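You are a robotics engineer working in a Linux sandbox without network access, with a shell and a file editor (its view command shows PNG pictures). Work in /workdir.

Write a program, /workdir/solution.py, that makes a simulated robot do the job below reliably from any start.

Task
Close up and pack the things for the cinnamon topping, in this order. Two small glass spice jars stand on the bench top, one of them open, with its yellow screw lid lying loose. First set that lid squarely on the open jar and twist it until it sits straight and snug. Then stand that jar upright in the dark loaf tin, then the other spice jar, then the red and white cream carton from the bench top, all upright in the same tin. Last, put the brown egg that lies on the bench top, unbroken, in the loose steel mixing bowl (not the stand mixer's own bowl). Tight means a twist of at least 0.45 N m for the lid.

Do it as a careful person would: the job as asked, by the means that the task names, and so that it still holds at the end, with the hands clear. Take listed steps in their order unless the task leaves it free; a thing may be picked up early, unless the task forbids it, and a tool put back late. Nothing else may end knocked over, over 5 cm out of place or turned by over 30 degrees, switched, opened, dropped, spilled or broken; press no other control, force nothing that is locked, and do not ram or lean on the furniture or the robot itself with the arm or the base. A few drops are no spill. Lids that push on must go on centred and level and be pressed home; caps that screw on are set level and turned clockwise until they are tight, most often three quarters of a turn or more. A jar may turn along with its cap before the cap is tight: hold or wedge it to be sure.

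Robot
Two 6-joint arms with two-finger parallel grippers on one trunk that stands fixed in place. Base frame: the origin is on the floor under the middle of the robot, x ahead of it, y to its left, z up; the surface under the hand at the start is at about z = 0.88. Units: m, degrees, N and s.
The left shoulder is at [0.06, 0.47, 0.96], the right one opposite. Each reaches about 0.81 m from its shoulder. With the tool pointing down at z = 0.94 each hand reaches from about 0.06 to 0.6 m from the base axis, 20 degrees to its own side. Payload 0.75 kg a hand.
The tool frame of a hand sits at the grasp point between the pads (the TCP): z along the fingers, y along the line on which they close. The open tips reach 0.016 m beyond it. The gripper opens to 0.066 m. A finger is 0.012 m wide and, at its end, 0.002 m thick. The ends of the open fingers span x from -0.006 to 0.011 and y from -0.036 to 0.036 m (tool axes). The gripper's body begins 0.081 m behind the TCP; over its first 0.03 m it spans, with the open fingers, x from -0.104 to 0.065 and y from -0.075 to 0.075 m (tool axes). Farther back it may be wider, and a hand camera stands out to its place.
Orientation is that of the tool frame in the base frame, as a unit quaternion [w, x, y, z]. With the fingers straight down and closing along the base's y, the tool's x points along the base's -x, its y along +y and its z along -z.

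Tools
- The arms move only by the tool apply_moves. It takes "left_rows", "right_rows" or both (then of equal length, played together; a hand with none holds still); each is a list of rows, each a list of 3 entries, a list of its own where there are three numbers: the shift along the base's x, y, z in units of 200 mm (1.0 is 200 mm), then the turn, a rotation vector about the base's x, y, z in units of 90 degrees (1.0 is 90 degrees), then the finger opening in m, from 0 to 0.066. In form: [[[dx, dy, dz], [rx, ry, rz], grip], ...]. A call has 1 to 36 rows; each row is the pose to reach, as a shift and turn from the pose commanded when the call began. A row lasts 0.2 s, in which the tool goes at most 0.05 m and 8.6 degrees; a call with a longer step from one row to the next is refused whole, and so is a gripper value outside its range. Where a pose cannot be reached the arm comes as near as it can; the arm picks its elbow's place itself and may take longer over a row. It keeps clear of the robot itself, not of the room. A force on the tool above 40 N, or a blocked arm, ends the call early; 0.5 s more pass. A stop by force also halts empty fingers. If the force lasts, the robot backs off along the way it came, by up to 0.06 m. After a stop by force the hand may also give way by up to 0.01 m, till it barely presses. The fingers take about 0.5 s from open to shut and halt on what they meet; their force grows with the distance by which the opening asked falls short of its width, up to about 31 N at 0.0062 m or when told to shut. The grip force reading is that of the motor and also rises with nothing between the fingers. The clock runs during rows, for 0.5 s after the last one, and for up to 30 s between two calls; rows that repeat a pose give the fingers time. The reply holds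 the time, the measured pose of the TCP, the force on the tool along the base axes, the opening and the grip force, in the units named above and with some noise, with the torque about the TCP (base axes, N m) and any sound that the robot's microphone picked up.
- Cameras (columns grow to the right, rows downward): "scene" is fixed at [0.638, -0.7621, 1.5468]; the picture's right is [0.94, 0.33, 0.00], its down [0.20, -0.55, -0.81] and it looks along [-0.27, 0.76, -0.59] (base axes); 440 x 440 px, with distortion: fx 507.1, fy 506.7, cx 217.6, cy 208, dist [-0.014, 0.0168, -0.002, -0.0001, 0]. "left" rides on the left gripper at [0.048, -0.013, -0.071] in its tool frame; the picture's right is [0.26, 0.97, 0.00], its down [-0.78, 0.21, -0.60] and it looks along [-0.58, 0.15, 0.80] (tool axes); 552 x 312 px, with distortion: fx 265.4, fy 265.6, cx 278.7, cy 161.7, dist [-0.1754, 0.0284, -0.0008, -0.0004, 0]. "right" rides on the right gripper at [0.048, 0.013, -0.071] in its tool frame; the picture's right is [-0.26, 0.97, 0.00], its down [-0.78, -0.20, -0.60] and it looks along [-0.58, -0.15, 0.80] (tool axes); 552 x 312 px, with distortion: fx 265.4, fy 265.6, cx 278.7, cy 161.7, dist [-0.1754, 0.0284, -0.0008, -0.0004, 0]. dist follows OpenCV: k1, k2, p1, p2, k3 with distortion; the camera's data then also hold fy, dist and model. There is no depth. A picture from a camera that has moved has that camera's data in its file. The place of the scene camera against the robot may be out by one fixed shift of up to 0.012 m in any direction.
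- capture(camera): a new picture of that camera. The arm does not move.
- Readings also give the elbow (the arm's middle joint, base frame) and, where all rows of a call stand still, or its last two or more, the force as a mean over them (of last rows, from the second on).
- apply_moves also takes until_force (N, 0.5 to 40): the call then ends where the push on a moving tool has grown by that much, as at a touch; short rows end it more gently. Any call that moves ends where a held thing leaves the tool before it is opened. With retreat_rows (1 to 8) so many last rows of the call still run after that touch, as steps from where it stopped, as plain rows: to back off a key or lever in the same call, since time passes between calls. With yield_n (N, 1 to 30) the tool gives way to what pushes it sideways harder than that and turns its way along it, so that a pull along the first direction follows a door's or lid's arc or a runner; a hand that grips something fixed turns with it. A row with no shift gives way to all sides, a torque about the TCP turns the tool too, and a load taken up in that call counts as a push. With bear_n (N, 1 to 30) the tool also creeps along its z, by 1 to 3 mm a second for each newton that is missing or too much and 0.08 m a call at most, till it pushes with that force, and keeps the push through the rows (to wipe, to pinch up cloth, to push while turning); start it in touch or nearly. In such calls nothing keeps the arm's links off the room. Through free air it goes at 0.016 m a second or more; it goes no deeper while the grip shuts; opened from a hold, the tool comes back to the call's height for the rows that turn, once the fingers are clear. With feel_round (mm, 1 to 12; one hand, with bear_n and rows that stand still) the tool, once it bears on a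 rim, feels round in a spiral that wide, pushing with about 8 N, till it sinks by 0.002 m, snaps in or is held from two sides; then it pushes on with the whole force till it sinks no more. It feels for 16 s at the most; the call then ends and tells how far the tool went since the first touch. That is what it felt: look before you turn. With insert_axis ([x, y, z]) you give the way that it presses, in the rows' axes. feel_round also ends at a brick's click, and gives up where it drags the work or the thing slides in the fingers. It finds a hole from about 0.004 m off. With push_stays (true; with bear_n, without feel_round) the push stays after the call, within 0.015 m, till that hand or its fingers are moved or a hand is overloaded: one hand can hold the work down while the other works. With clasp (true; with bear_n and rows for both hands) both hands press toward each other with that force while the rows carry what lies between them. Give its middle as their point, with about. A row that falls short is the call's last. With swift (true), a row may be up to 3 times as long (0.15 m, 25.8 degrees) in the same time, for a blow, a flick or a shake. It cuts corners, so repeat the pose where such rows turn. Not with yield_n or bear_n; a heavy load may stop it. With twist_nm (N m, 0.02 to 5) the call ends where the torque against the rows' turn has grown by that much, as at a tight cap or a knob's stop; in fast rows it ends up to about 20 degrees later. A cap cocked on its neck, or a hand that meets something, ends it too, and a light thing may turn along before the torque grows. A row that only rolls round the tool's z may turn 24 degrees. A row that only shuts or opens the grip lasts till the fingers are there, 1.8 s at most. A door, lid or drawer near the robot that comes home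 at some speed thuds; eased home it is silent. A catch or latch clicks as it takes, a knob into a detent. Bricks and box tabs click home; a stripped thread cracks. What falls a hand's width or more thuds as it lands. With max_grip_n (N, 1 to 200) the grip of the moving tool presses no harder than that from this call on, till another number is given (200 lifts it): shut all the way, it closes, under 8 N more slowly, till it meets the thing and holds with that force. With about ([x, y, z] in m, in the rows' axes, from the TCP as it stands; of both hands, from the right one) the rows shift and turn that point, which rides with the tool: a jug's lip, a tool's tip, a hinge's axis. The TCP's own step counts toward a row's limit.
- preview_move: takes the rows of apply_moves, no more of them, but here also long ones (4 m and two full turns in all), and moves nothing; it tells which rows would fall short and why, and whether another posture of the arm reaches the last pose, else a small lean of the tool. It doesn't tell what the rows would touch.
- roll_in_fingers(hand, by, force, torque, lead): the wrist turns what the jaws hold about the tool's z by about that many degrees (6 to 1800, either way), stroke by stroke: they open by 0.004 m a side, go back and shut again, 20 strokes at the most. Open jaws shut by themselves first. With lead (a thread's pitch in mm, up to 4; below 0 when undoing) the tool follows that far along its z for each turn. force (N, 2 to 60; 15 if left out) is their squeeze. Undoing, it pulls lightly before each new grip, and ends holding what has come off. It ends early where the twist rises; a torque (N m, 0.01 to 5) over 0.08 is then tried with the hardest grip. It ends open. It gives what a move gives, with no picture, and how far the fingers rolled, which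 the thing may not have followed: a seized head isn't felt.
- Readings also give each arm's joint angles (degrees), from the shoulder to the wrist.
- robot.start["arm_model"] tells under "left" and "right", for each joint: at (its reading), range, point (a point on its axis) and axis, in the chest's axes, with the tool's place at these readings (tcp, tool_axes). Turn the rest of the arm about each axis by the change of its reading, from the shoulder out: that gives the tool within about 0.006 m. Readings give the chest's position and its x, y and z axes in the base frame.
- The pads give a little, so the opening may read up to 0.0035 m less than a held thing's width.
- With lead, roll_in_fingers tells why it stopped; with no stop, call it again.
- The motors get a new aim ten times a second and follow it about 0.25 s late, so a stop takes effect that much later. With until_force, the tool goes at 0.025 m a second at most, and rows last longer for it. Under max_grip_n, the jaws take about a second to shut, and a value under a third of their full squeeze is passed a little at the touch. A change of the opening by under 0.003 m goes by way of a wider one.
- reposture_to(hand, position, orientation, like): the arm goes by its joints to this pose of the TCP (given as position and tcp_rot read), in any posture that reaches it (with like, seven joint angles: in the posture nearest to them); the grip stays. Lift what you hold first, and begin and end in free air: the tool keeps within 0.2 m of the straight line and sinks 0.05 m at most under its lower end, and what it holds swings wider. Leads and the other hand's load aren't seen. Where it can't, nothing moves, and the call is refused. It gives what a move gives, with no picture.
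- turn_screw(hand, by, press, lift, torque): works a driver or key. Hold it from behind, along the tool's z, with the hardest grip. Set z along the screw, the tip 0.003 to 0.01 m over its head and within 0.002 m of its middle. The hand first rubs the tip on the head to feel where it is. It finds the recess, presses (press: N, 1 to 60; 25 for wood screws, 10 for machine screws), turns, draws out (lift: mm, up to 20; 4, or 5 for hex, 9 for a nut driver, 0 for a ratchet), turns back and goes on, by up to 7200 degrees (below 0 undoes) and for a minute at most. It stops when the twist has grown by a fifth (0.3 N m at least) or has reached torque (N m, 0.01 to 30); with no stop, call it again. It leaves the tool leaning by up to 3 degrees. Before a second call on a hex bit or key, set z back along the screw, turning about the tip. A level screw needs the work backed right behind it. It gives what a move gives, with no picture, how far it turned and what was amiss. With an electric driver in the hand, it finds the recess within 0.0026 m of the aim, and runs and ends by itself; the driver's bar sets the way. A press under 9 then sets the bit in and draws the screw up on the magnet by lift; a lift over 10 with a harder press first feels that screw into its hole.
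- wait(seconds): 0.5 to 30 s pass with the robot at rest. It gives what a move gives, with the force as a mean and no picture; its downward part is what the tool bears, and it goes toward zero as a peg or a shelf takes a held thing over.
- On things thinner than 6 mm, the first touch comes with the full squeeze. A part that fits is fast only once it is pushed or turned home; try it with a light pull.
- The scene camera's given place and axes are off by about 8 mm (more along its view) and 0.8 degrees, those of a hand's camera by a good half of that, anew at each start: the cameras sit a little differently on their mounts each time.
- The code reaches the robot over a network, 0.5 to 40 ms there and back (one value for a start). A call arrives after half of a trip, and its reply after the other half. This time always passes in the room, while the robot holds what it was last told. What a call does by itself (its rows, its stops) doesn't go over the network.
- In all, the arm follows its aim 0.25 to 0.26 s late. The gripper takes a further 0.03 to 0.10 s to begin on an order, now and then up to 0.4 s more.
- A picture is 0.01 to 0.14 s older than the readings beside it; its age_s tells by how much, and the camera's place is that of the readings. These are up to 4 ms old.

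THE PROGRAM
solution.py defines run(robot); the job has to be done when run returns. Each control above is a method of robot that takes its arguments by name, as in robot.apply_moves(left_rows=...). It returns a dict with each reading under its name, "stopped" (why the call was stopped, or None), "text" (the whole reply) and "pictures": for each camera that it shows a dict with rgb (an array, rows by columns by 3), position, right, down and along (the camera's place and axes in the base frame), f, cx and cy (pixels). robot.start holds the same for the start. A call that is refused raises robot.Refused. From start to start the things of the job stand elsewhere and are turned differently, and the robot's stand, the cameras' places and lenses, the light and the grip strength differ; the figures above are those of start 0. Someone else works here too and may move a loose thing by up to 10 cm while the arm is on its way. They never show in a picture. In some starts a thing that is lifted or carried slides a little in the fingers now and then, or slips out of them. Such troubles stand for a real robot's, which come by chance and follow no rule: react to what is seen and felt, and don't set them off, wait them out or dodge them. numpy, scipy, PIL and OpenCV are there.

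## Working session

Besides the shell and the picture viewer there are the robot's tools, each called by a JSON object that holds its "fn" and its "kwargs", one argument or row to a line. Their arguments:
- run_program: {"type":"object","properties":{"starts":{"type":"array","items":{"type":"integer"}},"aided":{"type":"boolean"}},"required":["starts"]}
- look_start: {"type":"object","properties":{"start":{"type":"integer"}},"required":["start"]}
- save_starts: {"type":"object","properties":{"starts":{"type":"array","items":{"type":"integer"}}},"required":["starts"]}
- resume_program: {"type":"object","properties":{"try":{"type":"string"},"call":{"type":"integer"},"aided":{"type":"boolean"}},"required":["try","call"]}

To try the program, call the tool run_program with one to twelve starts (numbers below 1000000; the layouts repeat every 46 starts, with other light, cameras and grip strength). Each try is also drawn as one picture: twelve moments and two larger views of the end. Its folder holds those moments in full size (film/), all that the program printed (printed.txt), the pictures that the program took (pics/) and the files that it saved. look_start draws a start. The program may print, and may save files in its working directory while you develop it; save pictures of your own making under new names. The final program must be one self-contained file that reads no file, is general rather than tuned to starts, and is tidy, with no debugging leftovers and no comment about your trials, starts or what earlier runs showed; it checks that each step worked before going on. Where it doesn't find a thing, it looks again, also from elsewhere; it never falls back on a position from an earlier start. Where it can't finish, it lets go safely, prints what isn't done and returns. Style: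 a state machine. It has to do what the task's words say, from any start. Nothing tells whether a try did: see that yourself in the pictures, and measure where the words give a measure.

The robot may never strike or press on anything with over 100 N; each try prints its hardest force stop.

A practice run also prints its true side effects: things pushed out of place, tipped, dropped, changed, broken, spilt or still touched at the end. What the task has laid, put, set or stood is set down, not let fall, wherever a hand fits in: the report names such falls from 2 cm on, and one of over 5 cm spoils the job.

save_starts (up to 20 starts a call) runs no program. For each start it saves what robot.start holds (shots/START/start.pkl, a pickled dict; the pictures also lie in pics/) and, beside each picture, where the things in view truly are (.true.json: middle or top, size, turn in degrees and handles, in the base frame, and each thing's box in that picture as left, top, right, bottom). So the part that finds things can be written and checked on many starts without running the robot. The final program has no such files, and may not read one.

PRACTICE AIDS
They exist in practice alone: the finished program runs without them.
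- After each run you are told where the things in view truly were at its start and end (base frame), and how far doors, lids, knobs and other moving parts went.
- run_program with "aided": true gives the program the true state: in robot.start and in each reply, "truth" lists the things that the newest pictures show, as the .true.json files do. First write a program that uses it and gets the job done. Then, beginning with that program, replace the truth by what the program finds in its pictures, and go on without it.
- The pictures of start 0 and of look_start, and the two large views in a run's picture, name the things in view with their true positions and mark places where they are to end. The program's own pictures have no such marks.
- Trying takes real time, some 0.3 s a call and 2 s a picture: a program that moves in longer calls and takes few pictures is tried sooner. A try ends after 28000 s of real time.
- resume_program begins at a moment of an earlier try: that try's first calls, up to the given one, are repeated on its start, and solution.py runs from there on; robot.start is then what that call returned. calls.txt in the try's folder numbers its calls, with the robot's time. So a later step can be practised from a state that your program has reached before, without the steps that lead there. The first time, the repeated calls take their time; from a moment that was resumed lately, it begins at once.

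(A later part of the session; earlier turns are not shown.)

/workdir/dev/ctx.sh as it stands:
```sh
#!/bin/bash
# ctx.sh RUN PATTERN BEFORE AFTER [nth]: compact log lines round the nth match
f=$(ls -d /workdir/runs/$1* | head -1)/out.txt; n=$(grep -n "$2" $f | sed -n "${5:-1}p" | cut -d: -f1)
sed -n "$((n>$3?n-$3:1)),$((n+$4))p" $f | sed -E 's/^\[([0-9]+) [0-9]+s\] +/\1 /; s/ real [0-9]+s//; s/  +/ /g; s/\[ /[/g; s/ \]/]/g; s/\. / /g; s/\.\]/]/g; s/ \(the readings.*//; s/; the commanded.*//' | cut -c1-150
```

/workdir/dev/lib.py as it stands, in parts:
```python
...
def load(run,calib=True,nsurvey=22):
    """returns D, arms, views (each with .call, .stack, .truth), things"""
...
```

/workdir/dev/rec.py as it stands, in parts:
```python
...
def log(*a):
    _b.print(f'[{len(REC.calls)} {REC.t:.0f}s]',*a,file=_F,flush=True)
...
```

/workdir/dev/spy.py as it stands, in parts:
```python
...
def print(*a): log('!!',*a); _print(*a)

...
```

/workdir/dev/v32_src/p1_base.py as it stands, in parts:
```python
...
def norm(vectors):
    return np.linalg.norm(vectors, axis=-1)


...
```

{"fn": "run_program", "kwargs": {
  "starts": [47,49,51,54,55,57,59,60,61,63,64,46],
  "aided": true
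}}

```text
start 47: the program ran to its end; ended at 415 s after 223 calls; force stops 0; side effects: none; picture: runs/032_start47/film.png
truly, at the start (base frame, m): spice jar middle [0.318, -0.239, 0.93], turned 40.0 degrees; spice jar middle [0.311, 0.03, 0.93], turned -108.0 degrees; single cream carton middle [0.437, 0.253, 0.946], turned -157.0 degrees; egg middle [0.355, -0.222, 0.9], turned 8.0 degrees; lid middle [0.437, 0.253, 1.011], turned -158.0 degrees; lid middle [0.31, -0.12, 0.889], turned -90.0 degrees; lid middle [0.311, 0.03, 0.974], turned -108.0 degrees; loaf tin middle [0.44, 0.0, 0.915], turned -90.0 degrees; stand mixer beater middle [0.7, 0.49, 1.011], turned to 0.0 degrees (shut 0.0, open 180.0); mixer bowl middle [0.7, 0.472, 0.996], turned -90.0 degrees; microwave power dial middle [0.645, 0.742, 1.074], turned to 180.0 degrees (shut 0.0, open 180.0)
truly, at the end (base frame, m): spice jar middle [0.442, -0.07, 0.934], turned 48.0 degrees; tin top [0.44, 0.0, 0.884], turned -90.0 degrees; spice jar middle [0.445, -0.009, 0.934], turned -107.0 degrees; single cream carton middle [0.443, 0.066, 0.95], turned -180.0 degrees; lid middle [0.443, 0.066, 1.015], turned -180.0 degrees; lid middle [0.442, -0.07, 0.979], turned 4.0 degrees
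truly, parts that move: stand mixer beater turns from 0 (shut) to 180 (open) degrees: 0 at the start, 0 to 0 on the way, 0 at the end; microwave power dial turns from 0 (shut) to 180 (open) degrees: 180 at the start, 180 to 180 on the way, 180 at the end; top steel cabinet drawer slides from 0 (shut) to 475 (open) mm: 0 at the start, 0 to 0 on the way, 0 at the end; second steel cabinet drawer slides from 0 (shut) to 475 (open) mm: 0 at the start, 0 to 0 on the way, 0 at the end; stand mixer head turns from 0 (shut) to 50 (open) degrees: -0 at the start, -0 to -0 on the way, -0 at the end
The job is done.

start 49: the program ran to its end; ended at 433 s after 232 calls; force stops 0; side effects: none; picture: runs/032_start49/film.png
truly, at the start (base frame, m): spice jar middle [0.462, -0.124, 0.93], turned -93.0 degrees; tin top [0.49, 0.05, 0.884], turned -90.0 degrees; spice jar middle [0.342, 0.222, 0.93], turned -71.0 degrees; single cream carton middle [0.444, 0.397, 0.946], turned 5.0 degrees; egg middle [0.366, -0.208, 0.9], turned -123.0 degrees; lid middle [0.342, 0.222, 0.974], turned -71.0 degrees; lid middle [0.36, -0.07, 0.889], turned -90.0 degrees; loaf tin middle [0.49, 0.05, 0.915], turned -90.0 degrees; lid middle [0.444, 0.397, 1.011], turned 5.0 degrees
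truly, at the end (base frame, m): spice jar middle [0.491, -0.026, 0.934], turned -119.0 degrees; spice jar middle [0.491, 0.042, 0.934], turned -70.0 degrees; single cream carton middle [0.494, 0.114, 0.95], turned 1.0 degrees; egg middle [0.656, -0.247, 0.903], turned 91.0 degrees; lid middle [0.494, 0.114, 1.015], turned 1.0 degrees; lid middle [0.491, 0.042, 0.978], turned -70.0 degrees
truly, parts that move: top steel cabinet drawer slides from 0 (shut) to 475 (open) mm: 0 at the start, 0 to 0 on the way, 0 at the end; second steel cabinet drawer slides from 0 (shut) to 475 (open) mm: 0 at the start, 0 to 0 on the way, 0 at the end; stand mixer beater turns from 0 (shut) to 180 (open) degrees: 0 at the start, 0 to 0 on the way, 0 at the end; stand mixer head turns from 0 (shut) to 50 (open) degrees: -0 at the start, -0 to -0 on the way, -0 at the end
The job is done.

start 51: the program ran to its end; ended at 475 s after 257 calls; force stops 0; side effects: none; picture: runs/032_start51/film.png
truly, at the start (base frame, m): spice jar middle [0.34, -0.264, 0.93], turned -75.0 degrees; tin top [0.44, 0.0, 0.884], turned -90.0 degrees; spice jar middle [0.296, 0.14, 0.93], turned 69.0 degrees; single cream carton middle [0.331, 0.23, 0.946], turned 89.0 degrees; egg middle [0.457, -0.401, 0.899], turned 137.0 degrees; lid middle [0.31, -0.12, 0.889], turned -90.0 degrees; lid middle [0.331, 0.23, 1.011], turned 89.0 degrees; loaf tin middle [0.44, 0.0, 0.915], turned -90.0 degrees; lid middle [0.296, 0.14, 0.974], turned 69.0 degrees; stand mixer beater middle [0.7, 0.49, 1.011], turned to 0.0 degrees (shut 0.0, open 180.0); mixer bowl middle [0.7, 0.472, 0.996], turned -90.0 degrees; microwave power dial middle [0.646, 0.741, 1.074], turned to 180.0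 degrees (shut 0.0, open 180.0)
truly, at the end (base frame, m): spice jar middle [0.442, -0.069, 0.934], turned -46.0 degrees; tin top [0.44, 0.0, 0.884], turned -90.0 degrees; spice jar middle [0.441, -0.004, 0.934], turned 10.0 degrees; single cream carton middle [0.441, 0.066, 0.95], turned 90.0 degrees; lid middle [0.441, 0.066, 1.015], turned 90.0 degrees; lid middle [0.442, -0.069, 0.979], turned -4.0 degrees
truly, parts that move: stand mixer beater turns from 0 (shut) to 180 (open) degrees: 0 at the start, 0 to 0 on the way, 0 at the end; microwave power dial turns from 0 (shut) to 180 (open) degrees: 180 at the start, 180 to 180 on the way, 180 at the end; top steel cabinet drawer slides from 0 (shut) to 475 (open) mm: 0 at the start, 0 to 0 on the way, 0 at the end; second steel cabinet drawer slides from 0 (shut) to 475 (open) mm: 0 at the start, 0 to 0 on the way, 0 at the end
The job is done.

start 54: the program ran to its end; ended at 471 s after 260 calls; force stops 0; side effects: none; picture: runs/032_start54/film.png
truly, at the start (base frame, m): spice jar middle [0.364, -0.133, 0.93], turned -29.0 degrees; tin top [0.44, 0.05, 0.884], turned -90.0 degrees; spice jar middle [0.325, 0.092, 0.93], turned -156.0 degrees; single cream carton middle [0.397, 0.313, 0.946], turned -8.0 degrees; egg middle [0.45, -0.224, 0.899], turned 16.0 degrees; lid middle [0.325, 0.092, 0.974], turned -156.0 degrees; lid middle [0.31, -0.07, 0.889], turned -90.0 degrees; lid middle [0.397, 0.313, 1.011], turned -8.0 degrees; loaf tin middle [0.44, 0.05, 0.915], turned -90.0 degrees; raw bun middle [0.616, 0.13, 0.902]
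truly, at the end (base frame, m): spice jar middle [0.442, -0.017, 0.934], turned -31.0 degrees; tin top [0.44, 0.05, 0.884], turned -90.0 degrees; spice jar middle [0.442, 0.04, 0.934], turned -155.0 degrees; single cream carton middle [0.443, 0.116, 0.95], turned 0.0 degrees; egg middle [0.67, -0.143, 0.903], turned 113.0 degrees; lid middle [0.443, 0.116, 1.015], turned 0.0 degrees; lid middle [0.442, 0.04, 0.978], turned -155.0 degrees; baking tray middle [0.384, -0.703, 0.893], turned -82.0 degrees; raw bun middle [0.62, 0.315, 0.905]; lid middle [0.442, -0.017, 0.979], turned 9.0 degrees; stiff baking liner middle [0.384, -0.703, 0.882], turned -82.0 degrees
truly, parts that move: top steel cabinet drawer slides from 0 (shut) to 475 (open) mm: 0 at the start, 0 to 0 on the way, 0 at the end; second steel cabinet drawer slides from 0 (shut) to 475 (open) mm: 0 at the start, 0 to 0 on the way, 0 at the end; stand mixer beater turns from 0 (shut) to 180 (open) degrees: 0 at the start, 0 to 0 on the way, 0 at the end; stand mixer head turns from 0 (shut) to 50 (open) degrees: -0 at the start, -0 to -0 on the way, -0 at the end
The job is done.

start 55: the program ran to its end; ended at 439 s after 246 calls; force stops 0; side effects: none; picture: runs/032_start55/film.png
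truly, at the start (base frame, m): spice jar middle [0.404, -0.215, 0.93], turned 160.0 degrees; tin top [0.402, 0.075, 0.884], turned 90.0 degrees; spice jar middle [0.274, 0.148, 0.93], turned 7.0 degrees; single cream carton middle [0.401, 0.292, 0.946], turned 158.0 degrees; egg middle [0.325, -0.308, 0.899], turned 4.0 degrees; bowl top [0.628, -0.247, 0.884], turned 0.0 degrees; lid middle [0.401, 0.292, 1.011], turned 158.0 degrees; lid middle [0.31, -0.12, 0.889], turned -90.0 degrees; lid middle [0.274, 0.148, 0.974], turned 7.0 degrees; loaf tin middle [0.402, 0.075, 0.915], turned 90.0 degrees; stand mixer beater middle [0.7, 0.49, 1.011], turned to 0.0 degrees (shut 0.0, open 180.0); mixer bowl middle [0.7, 0.472, 0.996], turned -90.0 degrees; microwave power dial middle [0.646, 0.741, 1.074], turned to 180.0 degrees (shut 0.0, open 180.0)
truly, at the end (base frame, m): spice jar middle [0.402, -0.002, 0.934], turned 125.0 degrees; tin top [0.402, 0.075, 0.884], turned 90.0 degrees; spice jar middle [0.404, 0.067, 0.934], turned 22.0 degrees; single cream carton middle [0.403, 0.142, 0.95], turned 89.0 degrees; egg middle [0.625, -0.248, 0.903], turned 63.0 degrees; bowl top [0.627, -0.247, 0.884], turned 1.0 degrees; lid middle [0.403, 0.142, 1.015], turned 89.0 degrees; lid middle [0.404, 0.067, 0.978], turned 22.0 degrees; loaf tin middle [0.402, 0.075, 0.915], turned 90.0 degrees; lid middle [0.402, -0.002, 0.979], turned -40.0 degrees
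truly, parts that move: stand mixer beater turns from 0 (shut) to 180 (open) degrees: 0 at the start, 0 to 0 on the way, 0 at the end; microwave power dial turns from 0 (shut) to 180 (open) degrees: 180 at the start, 180 to 180 on the way, 180 at the end; top steel cabinet drawer slides from 0 (shut) to 475 (open) mm: 0 at the start, 0 to 0 on the way, 0 at the end; second steel cabinet drawer slides from 0 (shut) to 475 (open) mm: 0 at the start, 0 to 0 on the way, 0 at the end
The job is done.

start 57: the program ran to its end; ended at 400 s after 210 calls; force stops 0; side effects: none; picture: runs/032_start57/film.png
truly, at the start (base frame, m): spice jar middle [0.339, -0.194, 0.93], turned 11.0 degrees; tin top [0.49, 0.0, 0.884], turned -90.0 degrees; spice jar middle [0.424, 0.258, 0.93], turned -79.0 degrees; single cream carton middle [0.416, 0.35, 0.946], turned -171.0 degrees; egg middle [0.503, -0.359, 0.899], turned -170.0 degrees; lid middle [0.416, 0.35, 1.011], turned -171.0 degrees; lid middle [0.36, -0.12, 0.889], turned -90.0 degrees; lid middle [0.424, 0.258, 0.974], turned -79.0 degrees; loaf tin middle [0.49, 0.0, 0.915], turned -90.0 degrees; steel mixing bowl middle [0.644, -0.265, 0.927], turned 159.0 degrees
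truly, at the end (base frame, m): spice jar middle [0.493, -0.068, 0.934], turned 19.0 degrees; spice jar middle [0.49, 0.003, 0.934], turned -141.0 degrees; single cream carton middle [0.489, 0.067, 0.95], turned -179.0 degrees; lid middle [0.489, 0.067, 1.015], turned -179.0 degrees; lid middle [0.493, -0.068, 0.979], turned 65.0 degrees
truly, parts that move: top steel cabinet drawer slides from 0 (shut) to 475 (open) mm: 0 at the start, 0 to 0 on the way, 0 at the end; second steel cabinet drawer slides from 0 (shut) to 475 (open) mm: 0 at the start, 0 to 0 on the way, 0 at the end; stand mixer beater turns from 0 (shut) to 180 (open) degrees: 0 at the start, 0 to 0 on the way, 0 at the end; microwave timer dial turns from 0 (shut) to 300 (open) degrees: 0 at the start, 0 to 0 on the way, 0 at the end; microwave power dial turns from 0 (shut) to 180 (open) degrees: 180 at the start, 180 to 180 on the way, 180 at the end; right bench fridge door turns from 0 (shut) to 105 (open) degrees: 0 at the start, 0 to 0 on the way, 0 at the end
The job is done.

start 59: the program ran to its end; ended at 538 s after 311 calls; force stops 0; side effects: none; picture: runs/032_start59/film.png
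truly, at the start (base frame, m): spice jar middle [0.418, -0.174, 0.93], turned -18.0 degrees; tin top [0.49, 0.05, 0.884], turned -90.0 degrees; spice jar middle [0.322, 0.113, 0.93], turned -179.0 degrees; single cream carton middle [0.507, 0.297, 0.946], turned -126.0 degrees; egg middle [0.487, -0.36, 0.9], turned 76.0 degrees; lid middle [0.322, 0.113, 0.974], turned -179.0 degrees; lid middle [0.36, -0.07, 0.889], turned -90.0 degrees; loaf tin middle [0.49, 0.05, 0.915], turned -90.0 degrees; lid middle [0.507, 0.297, 1.011], turned -126.0 degrees
truly, at the end (base frame, m): spice jar middle [0.494, -0.016, 0.934], turned -41.0 degrees; spice jar middle [0.493, 0.039, 0.934], turned -179.0 degrees; single cream carton middle [0.487, 0.114, 0.95], turned -180.0 degrees; egg middle [0.718, -0.19, 0.903], turned 118.0 degrees; lid middle [0.487, 0.114, 1.015], turned -180.0 degrees; lid middle [0.493, 0.039, 0.978], turned -179.0 degrees
truly, parts that move: top steel cabinet drawer slides from 0 (shut) to 475 (open) mm: 0 at the start, 0 to 0 on the way, 0 at the end; second steel cabinet drawer slides from 0 (shut) to 475 (open) mm: 0 at the start, 0 to 0 on the way, 0 at the end; stand mixer beater turns from 0 (shut) to 180 (open) degrees: 0 at the start, 0 to 0 on the way, 0 at the end; stand mixer head turns from 0 (shut) to 50 (open) degrees: -0 at the start, -0 to -0 on the way, -0 at the end
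Setback in set_down: the lid does not come to rest in its place
The job is done.

start 60: the program ran to its end; ended at 416 s after 222 calls; force stops 0; side effects: none; picture: runs/032_start60/film.png
truly, at the start (base frame, m): spice jar middle [0.356, -0.304, 0.93], turned -99.0 degrees; spice jar middle [0.275, 0.259, 0.93], turned -25.0 degrees; single cream carton middle [0.468, 0.27, 0.946], turned 163.0 degrees; egg middle [0.478, -0.38, 0.899], turned 118.0 degrees; lid middle [0.275, 0.259, 0.974], turned -25.0 degrees; lid middle [0.31, -0.12, 0.889], turned -90.0 degrees; lid middle [0.468, 0.27, 1.011], turned 162.0 degrees; loaf tin middle [0.44, 0.0, 0.915], turned -90.0 degrees; steel mixing bowl middle [0.602, -0.268, 0.927], turned -25.0 degrees; stand mixer beater middle [0.7, 0.49, 1.011], turned to 0.0 degrees (shut 0.0, open 180.0); mixer bowl middle [0.7, 0.472, 0.996], turned -90.0 degrees; microwave power dial middle [0.645, 0.742, 1.074], turned to 180.0 degrees (shut 0.0, open 180.0)
truly, at the end (base frame, m): spice jar middle [0.443, -0.07, 0.934], turned -74.0 degrees; tin top [0.44, 0.0, 0.884], turned -90.0 degrees; spice jar middle [0.441, -0.006, 0.934], turned -41.0 degrees; single cream carton middle [0.441, 0.066, 0.95], turned 89.0 degrees; egg middle [0.613, -0.27, 0.903], turned -85.0 degrees; lid middle [0.441, 0.066, 1.015], turned 89.0 degrees; lid middle [0.443, -0.07, 0.979], turned 6.0 degrees; steel mixing bowl middle [0.602, -0.268, 0.927], turned -25.0 degrees; lid middle [0.441, -0.006, 0.978], turned -41.0 degrees
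truly, parts that move: stand mixer beater turns from 0 (shut) to 180 (open) degrees: 0 at the start, 0 to 0 on the way, 0 at the end; microwave power dial turns from 0 (shut) to 180 (open) degrees: 180 at the start, 180 to 180 on the way, 180 at the end; top steel cabinet drawer slides from 0 (shut) to 475 (open) mm: 0 at the start, 0 to 0 on the way, 0 at the end; second steel cabinet drawer slides from 0 (shut) to 475 (open) mm: 0 at the start, 0 to 0 on the way, 0 at the end; stand mixer head turns from 0 (shut) to 50 (open) degrees: -0 at the start, -0 to -0 on the way, -0 at the end
The job is done.

start 61: the program ran to its end; ended at 604 s after 335 calls; force stops 0; side effects: none; picture: runs/032_start61/film.png
truly, at the start (base frame, m): spice jar middle [0.495, -0.174, 0.93], turned 161.0 degrees; tin top [0.49, 0.1, 0.884], turned -90.0 degrees; spice jar middle [0.329, 0.155, 0.93], turned 166.0 degrees; single cream carton middle [0.363, 0.338, 0.946], turned -161.0 degrees; egg middle [0.531, -0.252, 0.899], turned -111.0 degrees; lid middle [0.329, 0.155, 0.974], turned 166.0 degrees; lid middle [0.363, 0.338, 1.011], turned -161.0 degrees; lid middle [0.36, -0.02, 0.889], turned -90.0 degrees; loaf tin middle [0.49, 0.1, 0.915], turned -90.0 degrees
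truly, at the end (base frame, m): spice jar middle [0.494, 0.025, 0.934], turned 174.0 degrees; spice jar middle [0.492, 0.092, 0.934], turned 167.0 degrees; single cream carton middle [0.493, 0.166, 0.95], turned -179.0 degrees; egg middle [0.722, -0.207, 0.903], turned -87.0 degrees; lid middle [0.493, 0.166, 1.015], turned -179.0 degrees; lid middle [0.492, 0.092, 0.978], turned 167.0 degrees; baking tray middle [0.434, -0.653, 0.893], turned -82.0 degrees; stiff baking liner middle [0.434, -0.653, 0.882], turned -82.0 degrees; loaf tin middle [0.49, 0.1, 0.915], turned -90.0 degrees
truly, parts that move: top steel cabinet drawer slides from 0 (shut) to 475 (open) mm: 0 at the start, 0 to 0 on the way, 0 at the end; second steel cabinet drawer slides from 0 (shut) to 475 (open) mm: 0 at the start, 0 to 0 on the way, 0 at the end; dial turns from 0 (shut) to 355 (open) degrees: 0 at the start, 0 to 0 on the way, 0 at the end
Setback in set_down: the lid does not come to rest in its place
The job is done.

start 63: the program ran to its end; ended at 481 s after 262 calls; force stops 0; side effects: none; picture: runs/032_start63/film.png
truly, at the start (base frame, m): spice jar middle [0.451, -0.253, 0.93], turned -50.0 degrees; spice jar middle [0.421, 0.11, 0.93], turned -3.0 degrees; single cream carton middle [0.491, 0.331, 0.946], turned -154.0 degrees; egg middle [0.579, -0.312, 0.899], turned 172.0 degrees; lid middle [0.421, 0.11, 0.974], turned -3.0 degrees; lid middle [0.41, -0.07, 0.889], turned -90.0 degrees; lid middle [0.491, 0.331, 1.011], turned -154.0 degrees; loaf tin middle [0.54, 0.05, 0.915], turned -90.0 degrees
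truly, at the end (base frame, m): spice jar middle [0.542, -0.018, 0.934], turned -51.0 degrees; spice jar middle [0.542, 0.043, 0.934], turned -19.0 degrees; single cream carton middle [0.541, 0.109, 0.95], turned -164.0 degrees; egg middle [0.692, -0.224, 0.903], turned -72.0 degrees; lid middle [0.541, 0.109, 1.015], turned -164.0 degrees
truly, parts that move: top steel cabinet drawer slides from 0 (shut) to 475 (open) mm: 0 at the start, 0 to 0 on the way, 0 at the end; second steel cabinet drawer slides from 0 (shut) to 475 (open) mm: 0 at the start, 0 to 0 on the way, 0 at the end; stand mixer beater turns from 0 (shut) to 180 (open) degrees: 0 at the start, 0 to 0 on the way, 0 at the end
The job is done.

start 64: the program ran to its end; ended at 479 s after 254 calls; force stops 0; side effects: none; picture: runs/032_start64/film.png
truly, at the start (base frame, m): spice jar middle [0.446, -0.294, 0.93], turned 50.0 degrees; tin top [0.49, 0.0, 0.884], turned -90.0 degrees; spice jar middle [0.354, 0.113, 0.93], turned -26.0 degrees; single cream carton middle [0.337, 0.254, 0.946], turned 79.0 degrees; egg middle [0.548, -0.168, 0.9], turned -144.0 degrees; bowl top [0.705, -0.197, 0.884], turned -121.0 degrees; lid middle [0.354, 0.113, 0.974], turned -26.0 degrees; lid middle [0.337, 0.254, 1.011], turned 79.0 degrees; lid middle [0.36, -0.12, 0.889], turned -90.0 degrees; loaf tin middle [0.49, 0.0, 0.915], turned -90.0 degrees
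truly, at the end (base frame, m): spice jar middle [0.494, -0.073, 0.934], turned 75.0 degrees; tin top [0.49, 0.0, 0.884], turned -90.0 degrees; spice jar middle [0.495, -0.006, 0.934], turned -42.0 degrees; single cream carton middle [0.492, 0.065, 0.95], turned 91.0 degrees; egg middle [0.714, -0.207, 0.903], turned -64.0 degrees; bowl top [0.708, -0.2, 0.884], turned -125.0 degrees; lid middle [0.492, 0.065, 1.015], turned 91.0 degrees; lid middle [0.494, -0.073, 0.979], turned 8.0 degrees
truly, parts that move: top steel cabinet drawer slides from 0 (shut) to 475 (open) mm: 0 at the start, 0 to 0 on the way, 0 at the end; second steel cabinet drawer slides from 0 (shut) to 475 (open) mm: 0 at the start, 0 to 0 on the way, 0 at the end; stand mixer beater turns from 0 (shut) to 180 (open) degrees: 0 at the start, 0 to 0 on the way, 0 at the end
The job is done.

start 46: the program ran to its end; ended at 521 s after 277 calls; force stops 0; side effects: none; picture: runs/032_start46/film.png
truly, at the start (base frame, m): spice jar middle [0.4, -0.166, 0.93], turned 113.0 degrees; tin top [0.416, 0.02, 0.884], turned 93.0 degrees; spice jar middle [0.299, 0.19, 0.93], turned 9.0 degrees; single cream carton middle [0.435, 0.357, 0.946], turned -38.0 degrees; egg middle [0.285, -0.323, 0.899], turned 34.0 degrees; bowl top [0.661, -0.28, 0.884], turned -158.0 degrees; lid middle [0.299, 0.19, 0.974], turned 9.0 degrees; lid middle [0.31, -0.12, 0.889], turned -90.0 degrees; loaf tin middle [0.416, 0.02, 0.915], turned 93.0 degrees; lid middle [0.435, 0.357, 1.011], turned -38.0 degrees; raw bun middle [0.616, 0.08, 0.902]; steel mixing bowl middle [0.661, -0.28, 0.927], turned -158.0 degrees
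truly, at the end (base frame, m): spice jar middle [0.424, -0.048, 0.934], turned 109.0 degrees; tin top [0.416, 0.02, 0.884], turned 93.0 degrees; spice jar middle [0.419, 0.014, 0.934], turned 12.0 degrees; single cream carton middle [0.416, 0.084, 0.95], turned -85.0 degrees; egg middle [0.656, -0.281, 0.903], turned -62.0 degrees; bowl top [0.662, -0.28, 0.884], turned -158.0 degrees; lid middle [0.416, 0.084, 1.015], turned -85.0 degrees; lid middle [0.424, -0.048, 0.979], turned -7.0 degrees; lid middle [0.419, 0.014, 0.978], turned 12.0 degrees
truly, parts that move: second steel cabinet drawer slides from 0 (shut) to 475 (open) mm: 0 at the start, 0 to 0 on the way, 0 at the end; top steel cabinet drawer slides from 0 (shut) to 475 (open) mm: 0 at the start, 0 to 0 on the way, 0 at the end; stand mixer beater turns from 0 (shut) to 180 (open) degrees: 0 at the start, 0 to 0 on the way, 0 at the end; stand mixer head turns from 0 (shut) to 50 (open) degrees: -0 at the start, -0 to -0 on the way, -0 at the end; dial turns from 0 (shut) to 355 (open) degrees: 0 at the start, 0 to 0 on the way, 0 at the end
Setback in pick: the right arm was stopped: stopped in row 8 (right hand): the held thing left the tool; the commanded pose is now the measured one
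Setback in pick: the right arm was stopped: stopped in row 8 (right hand): the held thing left the tool; the commanded pose is now the measured one
The job is done.
```

```bash
cd /workdir && cat > dev/sumrun.py <<'F'
"""sumrun.py RUN: per start: torque peak, pecks, searches, last truth of egg and bowl"""
import glob,pickle,sys,re,numpy as np
for d in sorted(glob.glob(f'/workdir/runs/{sys.argv[1]}*')):
    D=pickle.load(open(d+'/log.pkl','rb')); txt=open(d+'/out.txt').read(); last={}; first={}
    for c in D['calls']:
        for t in c[2].get('truth') or []:
            if 'centre' in t: last[t['name']]=t['centre']; first.setdefault(t['name'],t['centre'])
    tz=[float(x) for x in re.findall(r'Tz (-?[\d.]+)',txt)]; turned=re.findall(r'turned ([\d.]+) tight True',txt)
    e,b,b0=(np.array(x) for x in (last.get('egg',[0]*3),last.get('steel mixing bowl',[0]*3),first.get('steel mixing bowl',[0]*3)))
    F=max(np.linalg.norm(c[2][h+'_wrist_force']) for c in D['calls'] for h in ('left','right') if h+'_wrist_force' in c[2])
    print(d[-12:],f'Tz {max(tz,default=0):.2f} turned',[round(float(t)) for t in turned],'egg-bowl',((e-b)*1000).round(0),'bowl moved',round(np.linalg.norm(b-b0)*1000),'search',txt.count('SEARCH'),'seek',txt.count('== seek'),'picks',''.join(x[0] if x[:2]!='ot' else 'J' for x in re.findall(r'== pick (.*?) real',txt)),f'F {F:.0f}')
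F
python3 dev/sumrun.py 032; bash dev/ctx.sh 032_start46 "Setback" 10 45
```

```text
/032_start46 Tz 0.69 turned [259] egg-bowl [ -6.  -1. -24.] bowl moved 1 search 1 seek 0 picks oloooJce F 35
/032_start47 Tz 0.70 turned [266] egg-bowl [ -8. -11. -23.] bowl moved 2 search 0 seek 0 picks oloJce F 32
/032_start49 Tz 0.69 turned [264] egg-bowl [  4. -21. -24.] bowl moved 3 search 0 seek 0 picks oloJce F 33
/032_start51 Tz 0.75 turned [268] egg-bowl [ -5. -10. -24.] bowl moved 4 search 0 seek 0 picks oloJcbeb F 36
/032_start54 Tz 0.71 turned [257] egg-bowl [  2.  -2. -24.] bowl moved 0 search 0 seek 0 picks oloJcbeb F 31
/032_start55 Tz 0.65 turned [258] egg-bowl [ -2.  -1. -24.] bowl moved 1 search 0 seek 0 picks oloJce F 33
/032_start57 Tz 0.69 turned [268] egg-bowl [ -9.  -8. -24.] bowl moved 2 search 0 seek 0 picks loJce F 35
/032_start59 Tz 0.74 turned [258] egg-bowl [  6. -25. -24.] bowl moved 1 search 0 seek 0 picks olloJcbeb F 35
/032_start60 Tz 0.74 turned [261] egg-bowl [ 11.  -2. -24.] bowl moved 0 search 0 seek 0 picks oloJce F 31
/032_start61 Tz 0.69 turned [258] egg-bowl [-21. -14. -24.] bowl moved 2 search 0 seek 0 picks ollloJcbeb F 34
/032_start63 Tz 0.69 turned [257] egg-bowl [ -4. -12. -24.] bowl moved 5 search 0 seek 0 picks oloJcbeb F 32
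/032_start64 Tz 0.69 turned [263] egg-bowl [  6.  -7. -24.] bowl moved 4 search 0 seek 0 picks oloJcbeb F 33
133 == pick open jar
133 plan right cost 6.0 lean 31 h 0.068 q [60 13 100 12 38 -23] goal [0.4155 -0.0544 0.8851]
134 l [0.2697 0.3801 1.1716] err [-0.3 -0 1.7] 0.4 F [9 4 10] w 0.0659 
135 r [0.278 -0.0646 1.0171] err [-1.4 -0.3 1.5] 0.3 F [1 -1 4] w 0.0628 
136 sight open jar [136] d [0.6 0.9 -1.6] [0.291 -0.026 0.8814] tilt1 s0.66 
137 r [0.2815 -0.0629 1.0137] err [1.5 0.5 -0.2] 0.2 F [-10 -14 -6] w 0.0628 
138 r [0.2886 -0.0327 0.9579] err [-0.2 -0.1 -1.8] 0.2 F [-8 -13 -1] w 0.0628 
139 r [0.29 -0.0266 0.9502] err [-0.5 0.1 0.9] 0.4 F [-7 -15 -1] w 0.0628 
140 grip r 0.0 w 0.041 32.9 [0.2903 -0.0251 0.9507] 
141 r [0.2893 -0.0281 1.0387] err [-0.5 -0.5 -0.4] 0.3 F [2 4 4] w 0.0 stopped in row 8 (right hand): the held thing left the tool
141 !! Setback in pick: the right arm was stopped: stopped in row 8 (right hand): the held thing left the tool
141 == recover open jar
143 grip r 0.014 w 0.014 0.0 [0.2893 -0.0274 1.04] 
144 r [0.2887 -0.0276 1.1238] err [-0.7 -0.1 8.8] 1.6 F [-9 -16 -11] w 0.014 
144 == review open jar
145 truth spice jar [0.279, -0.023, 0.93] 132.0 0
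145 truth lid [0.279, -0.023, 0.975] 16.0 0
146 l [0.2724 0.3809 1.1683] err [2.4 0.8 -1.7] 0.7 F [-7 -4 -10] w 0.0659 
147 r [0.2711 -0.3796 1.1698] err [1.1 0.4 -0.1] 0.6 F [11 3 9] w 0.014 
149 sight open jar [149] d [6.7 2.1 -1.1] [0.2967 -0.0261 0.8803] tilt1 s0.16 NOT SEEN
149 track tin [148] d [-0 -5 -2] 0.63 wide [-1 -4 -1] 0.56
149 stays open jar False [149] 0.21 mark 0.26
149 SEARCH open jar
150 l [0.4031 0.2392 1.1744] err [0 -1.6 0.6] 0.2 F [-17 8 -13] w 0.0659 
152 l [0.2225 0.1501 1.1601] err [0.7 0.7 -0.6] 0.3 F [7 -14 11] w 0.0659 
154 l [0.1807 0.0244 1.1484] err [-1.3 -0.3 -0.8] 0.3 F [-2 25 -18] w 0.0659 
156 l [0.2695 0.3794 1.1706] err [-0.5 -0.7 0.6] 0.3 F [10 0 9] w 0.0659 
158 r [0.177 -0.0772 1.1513] err [-1.5 -0.1 2] 0.5 F [-3 -18 -15] w 0.014 
160 r [0.2459 -0.1402 1.1479] err [0.9 1.3 -1.4] 0.3 F [7 16 9] w 0.014 
162 r [0.359 -0.2083 1.16] err [-0 -0.9 -0.6] 0.3 F [-16 -9 -15] w 0.014 
164 r [0.2704 -0.3796 1.1714] err [0.4 0.4 1.4] 0.2 F [9 -0 11] w 0.014 
165 stays open jar False [151, 153, 155, 159, 165] 0.23 mark 0.22
165 find open jar 8 [0.2727 -0.025 0.881] tilt0 s0.71
165 == choose open jar
165 == pick open jar
165 plan right cost 6.1 lean 30 h 0.068 q [58 14 99 22 43 -45] goal [0.4155 -0.0544 0.8851]
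166 l [0.27 0.3807 1.1704] err [0 0.6 0.5] 0.4 F [8 3 9] w 0.0659 
167 r [0.2727 -0.064 1.0137] err [-0 -1.5 -0.3] 0.4 F [2 0 7] w 0.0632 
168 sight open jar [168] d [1.6 0.7 -0.2] [0.2743 -0.0243 0.8808] tilt0 s0.57 
169 r [0.2735 -0.031 0.9593] err [-0.9 -0.7 0.1] 0.3 F [-8 -14 -0] w 0.0632 
170 r [0.2742 -0.024 0.9491] err [-0.2 0.2 0.4] 0.5 F [-7 -15 0] w 0.0632 
171 grip r 0.0 w 0.0413 33.8 [0.2749 -0.0222 0.9501] 
172 r [0.273 -0.0236 1.038] err [0.3 1.4 -1.2] 0.5 F [2 2 1] w 0.0 stopped in row 8 (right hand): the held thing left the tool
172 !! Setback in pick: the right arm was stopped: stopped in row 8 (right hand): the held thing left the tool
172 == recover open jar
174 grip r 0.014 w 0.014 0.2 [0.2735 -0.0222 1.0398] 
175 r [0.2733 -0.0217 1.1236] err [-0.2 0.5 8.9] 1.3 F [-10 -17 -12] w 0.014 
175 == review open jar
177 l [0.2718 0.3807 1.1679] err [1.8 0.6 -2] 0.3 F [-7 -3 -9] w 0.0659 
178 r [0.2703 -0.3805 1.1715] err [0.3 -0.5 1.5] 0.2 F [11 1 9] w 0.014 
180 sight open jar [180] d [1.5 -3.1 0.9] [0.2747 -0.0286 0.8821] tilt0 s0.57 
180 track tin [179] d [-1 -5 -2] 0.60 wide [-1 -2 0] 0.55
180 track open jar [180] d [0 1 0] 0.59 wide [-0 -1 1] 0.57
180 == choose open jar
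180 == pick open jar
180 plan right cost 6.1 lean 30 h 0.068 q [58 13 99 22 43 -44] goal [0.4155 -0.0544 0.8851]
```

```bash
cd /workdir && cat dev/moved.py; python3 dev/moved.py 03 2>&1 | tail -20; bash dev/ctx.sh 032_start61 "Setback" 42 3
```

```text
"""moved.py GLOB: jumps of things in the truth of aided runs while no gripper is near"""
import pickle,glob,sys,numpy as np
for d in sorted(glob.glob(f'/workdir/runs/{sys.argv[1]}*')):
    try: D=pickle.load(open(d+'/log.pkl','rb'))
    except Exception: continue
    if 'calls' not in D: continue
    seen={}; near=[]; out=[]
    for k,(n,kw,r,st) in enumerate([('',{},D['start'],[])]+D['calls']):
        for h in ('left','right'):
            if h+'_position' in r and r[h+'_width']<.058: near.append(np.array(r[h+'_position']))
        for t in r.get('truth') or []:
            if 'centre' not in t: continue
            c=np.array(t['centre']); key=(t['name'],tuple(t.get('size',()))); L=seen.setdefault(key,[])
            if L and min(np.linalg.norm(c-o) for o in L)>.015 and k>0:
                if not near or min(np.linalg.norm(c-p) for p in near)>.11:
                    if not(len(L)==1 and t['name'] in('lid','spice jar') and k<45): out.append(f"{k} {t['name']} {t['centre']} from {L[-1]} {st[2:5]}")
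            if not L or min(np.linalg.norm(c-o) for o in L)>.003: L.append(c)
    out=[o for o in out if any(x in o for x in(' lid ','spice jar','carton',' egg ','loaf tin','steel mix'))]
    print(d.split('/')[-1],len(D['calls']),*out[:4],sep='\n   ' if out else ' ')
031_start58 260
031_start62 288
031_start65 305
031_start71 308
032_start46 277
032_start47 223
032_start49 232
032_start51 257
032_start54 260
032_start55 246
032_start57 210
032_start59
   311
   304 egg [0.717, -0.19, 0.904] from [ 0.616 -0.198  0.903] ['g', 'run', 'move']
032_start60 222
032_start61 335
032_start63 262
032_start64
   254
   247 egg [0.714, -0.207, 0.904] from [ 0.651 -0.312  0.904] ['g', 'run', 'move']
94 sight lid [91, 93] d [1.2 2.3 -0.3] [0.3572 -0.0577 0.88] tilt0 s0.67 
94 track lid [91, 93] d [-0 0 0] 0.67 wide [0 0 -0] 0.66
94 == choose lid
94 == find_neck lid
95 r [0.3422 -0.1182 1.0133] err [-1.7 -1.8 -3.8] 0.6 F [-10 -14 -6] w 0.0598 
96 sight open jar [96] d [1.4 -0.7 -1.9] [0.3454 -0.1171 0.8792] tilt0 s0.63 
96 == pick lid
96 plan right cost 8.3 lean 0 h 0.022 q [54 34 70 0 76 144] goal [0.344 -0.1164 0.9701]
97 l [0.2718 0.3806 1.1688] err [1.8 0.6 -1.2] 0.4 F [1 -1 7] w 0.066 
98 r [0.3588 -0.0552 0.9647] err [1.7 2.5 2.7] 0.6 F [4 5 7] w 0.0598 
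99 sight lid [99] d [0.1 0.1 0.4] [0.3573 -0.0576 0.8804] tilt0 s0.64 
100 r [0.3577 -0.0572 0.963] err [0.5 0.3 0.7] 0.3 F [16 22 4] w 0.0598 
101 r [0.3573 -0.0583 0.9129] err [0.1 -0.8 -1.5] 0.1 F [3 5 8] w 0.0598 
102 r [0.3573 -0.058 0.9042] err [0.1 -0.5 1.8] 0.5 F [3 4 6] w 0.0598 
103 r [0.3571 -0.0581 0.9031] err [-0.2 -0.6 0.8] 0.5 F [16 20 1] w 0.0598 
104 grip r 0.0 w 0.0377 32.4 [0.3566 -0.058 0.9033] 
105 r [0.3572 -0.0569 1.0219] err [0.1 0.7 -4.2] 0.3 F [-17 -24 -12] w 0.0377 
105 == carry lid
106 truth lid [0.353, -0.056, 1.008] -120.0 1
106 load lid [106] w 0.0377 slid(tool) [0.4 0.6 -1.2] [-0 1.4 0] [0.3577 -0.056 1.0001] tilt1 s0.52 sank -1
107 track open jar [107] d [-0 -5 3] 0.49 wide [-0 -7 2] 0.47
108 r [0.345 -0.1176 1.0239] err [-0.1 0.3 2] 0.3 F [14 18 7] w 0.0377 
109 truth lid [0.34, -0.116, 1.01] -89.0 1
109 load lid [109] w 0.0377 slid(tool) [-0.1 0.1 -0] [-0 -2.4 -0] [0.3455 -0.1171 1.0021] tilt2 s0.65 sank -0
110 track open jar [110] d [-1 1 -1] 0.57 wide [-1 2 -0] 0.59
110 == set_down lid
111 r [0.3452 -0.1184 1.0247] err [-0.3 -0.1 0.8] 0.3 F [14 18 6] w 0.0377 
112 r [0.3458 -0.1188 1.0082] err [0.3 -0.5 0.2] 0.3 F [3 4 7] w 0.0377 
113 r [0.3467 -0.1168 1.0025] err [1.2 1.5 9.5] 1.2 F [9 9 22] w 0.0377 press 
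114 r [0.3469 -0.1183 1.0064] err [-0.2 -0 -1.5] 0.2 F [-14 -15 -8] w 0.0377 
115 r [0.3474 -0.1175 1.0082] err [0.3 0.8 0.3] 0.1 F [-14 -15 -8] w 0.0377 
116 r [0.3478 -0.1177 1.0022] err [0.7 0.6 9.2] 1.0 F [6 8 21] w 0.0377 press 
117 r [0.3472 -0.1181 1.0068] err [1.7 -1.5 -1.2] 0.4 F [-13 -15 -8] w 0.0377 
118 r [0.3447 -0.1166 1.0081] err [-0.9 0 0.2] 0.3 F [-2 -5 -5] w 0.0377 
119 r [0.3465 -0.1152 1.003] err [1 1.5 10] 1.1 F [7 10 22] w 0.0377 press 
120 r [0.3438 -0.1196 1.0093] err [-0.2 -1.3 1.4] 0.3 F [-2 -2 -10] w 0.0377 
121 r [0.3437 -0.1179 1.0073] err [-0.2 0.4 -0.7] 0.3 F [-10 -14 -6] w 0.0377 
122 r [0.3458 -0.1166 1.0019] err [1.9 1.6 9] 1.6 F [7 8 18] w 0.0377 press 
123 r [0.3448 -0.1183 1.0076] err [-0.7 1.6 -0.3] 0.3 F [-12 -14 -8] w 0.0377 
124 r [0.3463 -0.1192 1.0077] err [0.7 0.7 -0.2] 0.2 F [-12 -15 -8] w 0.0377 
125 r [0.347 -0.1176 1.0021] err [1.5 2.3 9.1] 1.2 F [9 12 21] w 0.0377 press 
126 r [0.3465 -0.1202 1.0205] err [1 -1.9 -3.4] 0.7 F [-11 -14 -10] w 0.0377 
126 !! Setback in set_down: the lid does not come to rest in its place
126 == recover lid
126 == carry lid
127 truth lid [0.342, -0.119, 1.007] -74.0 2
```

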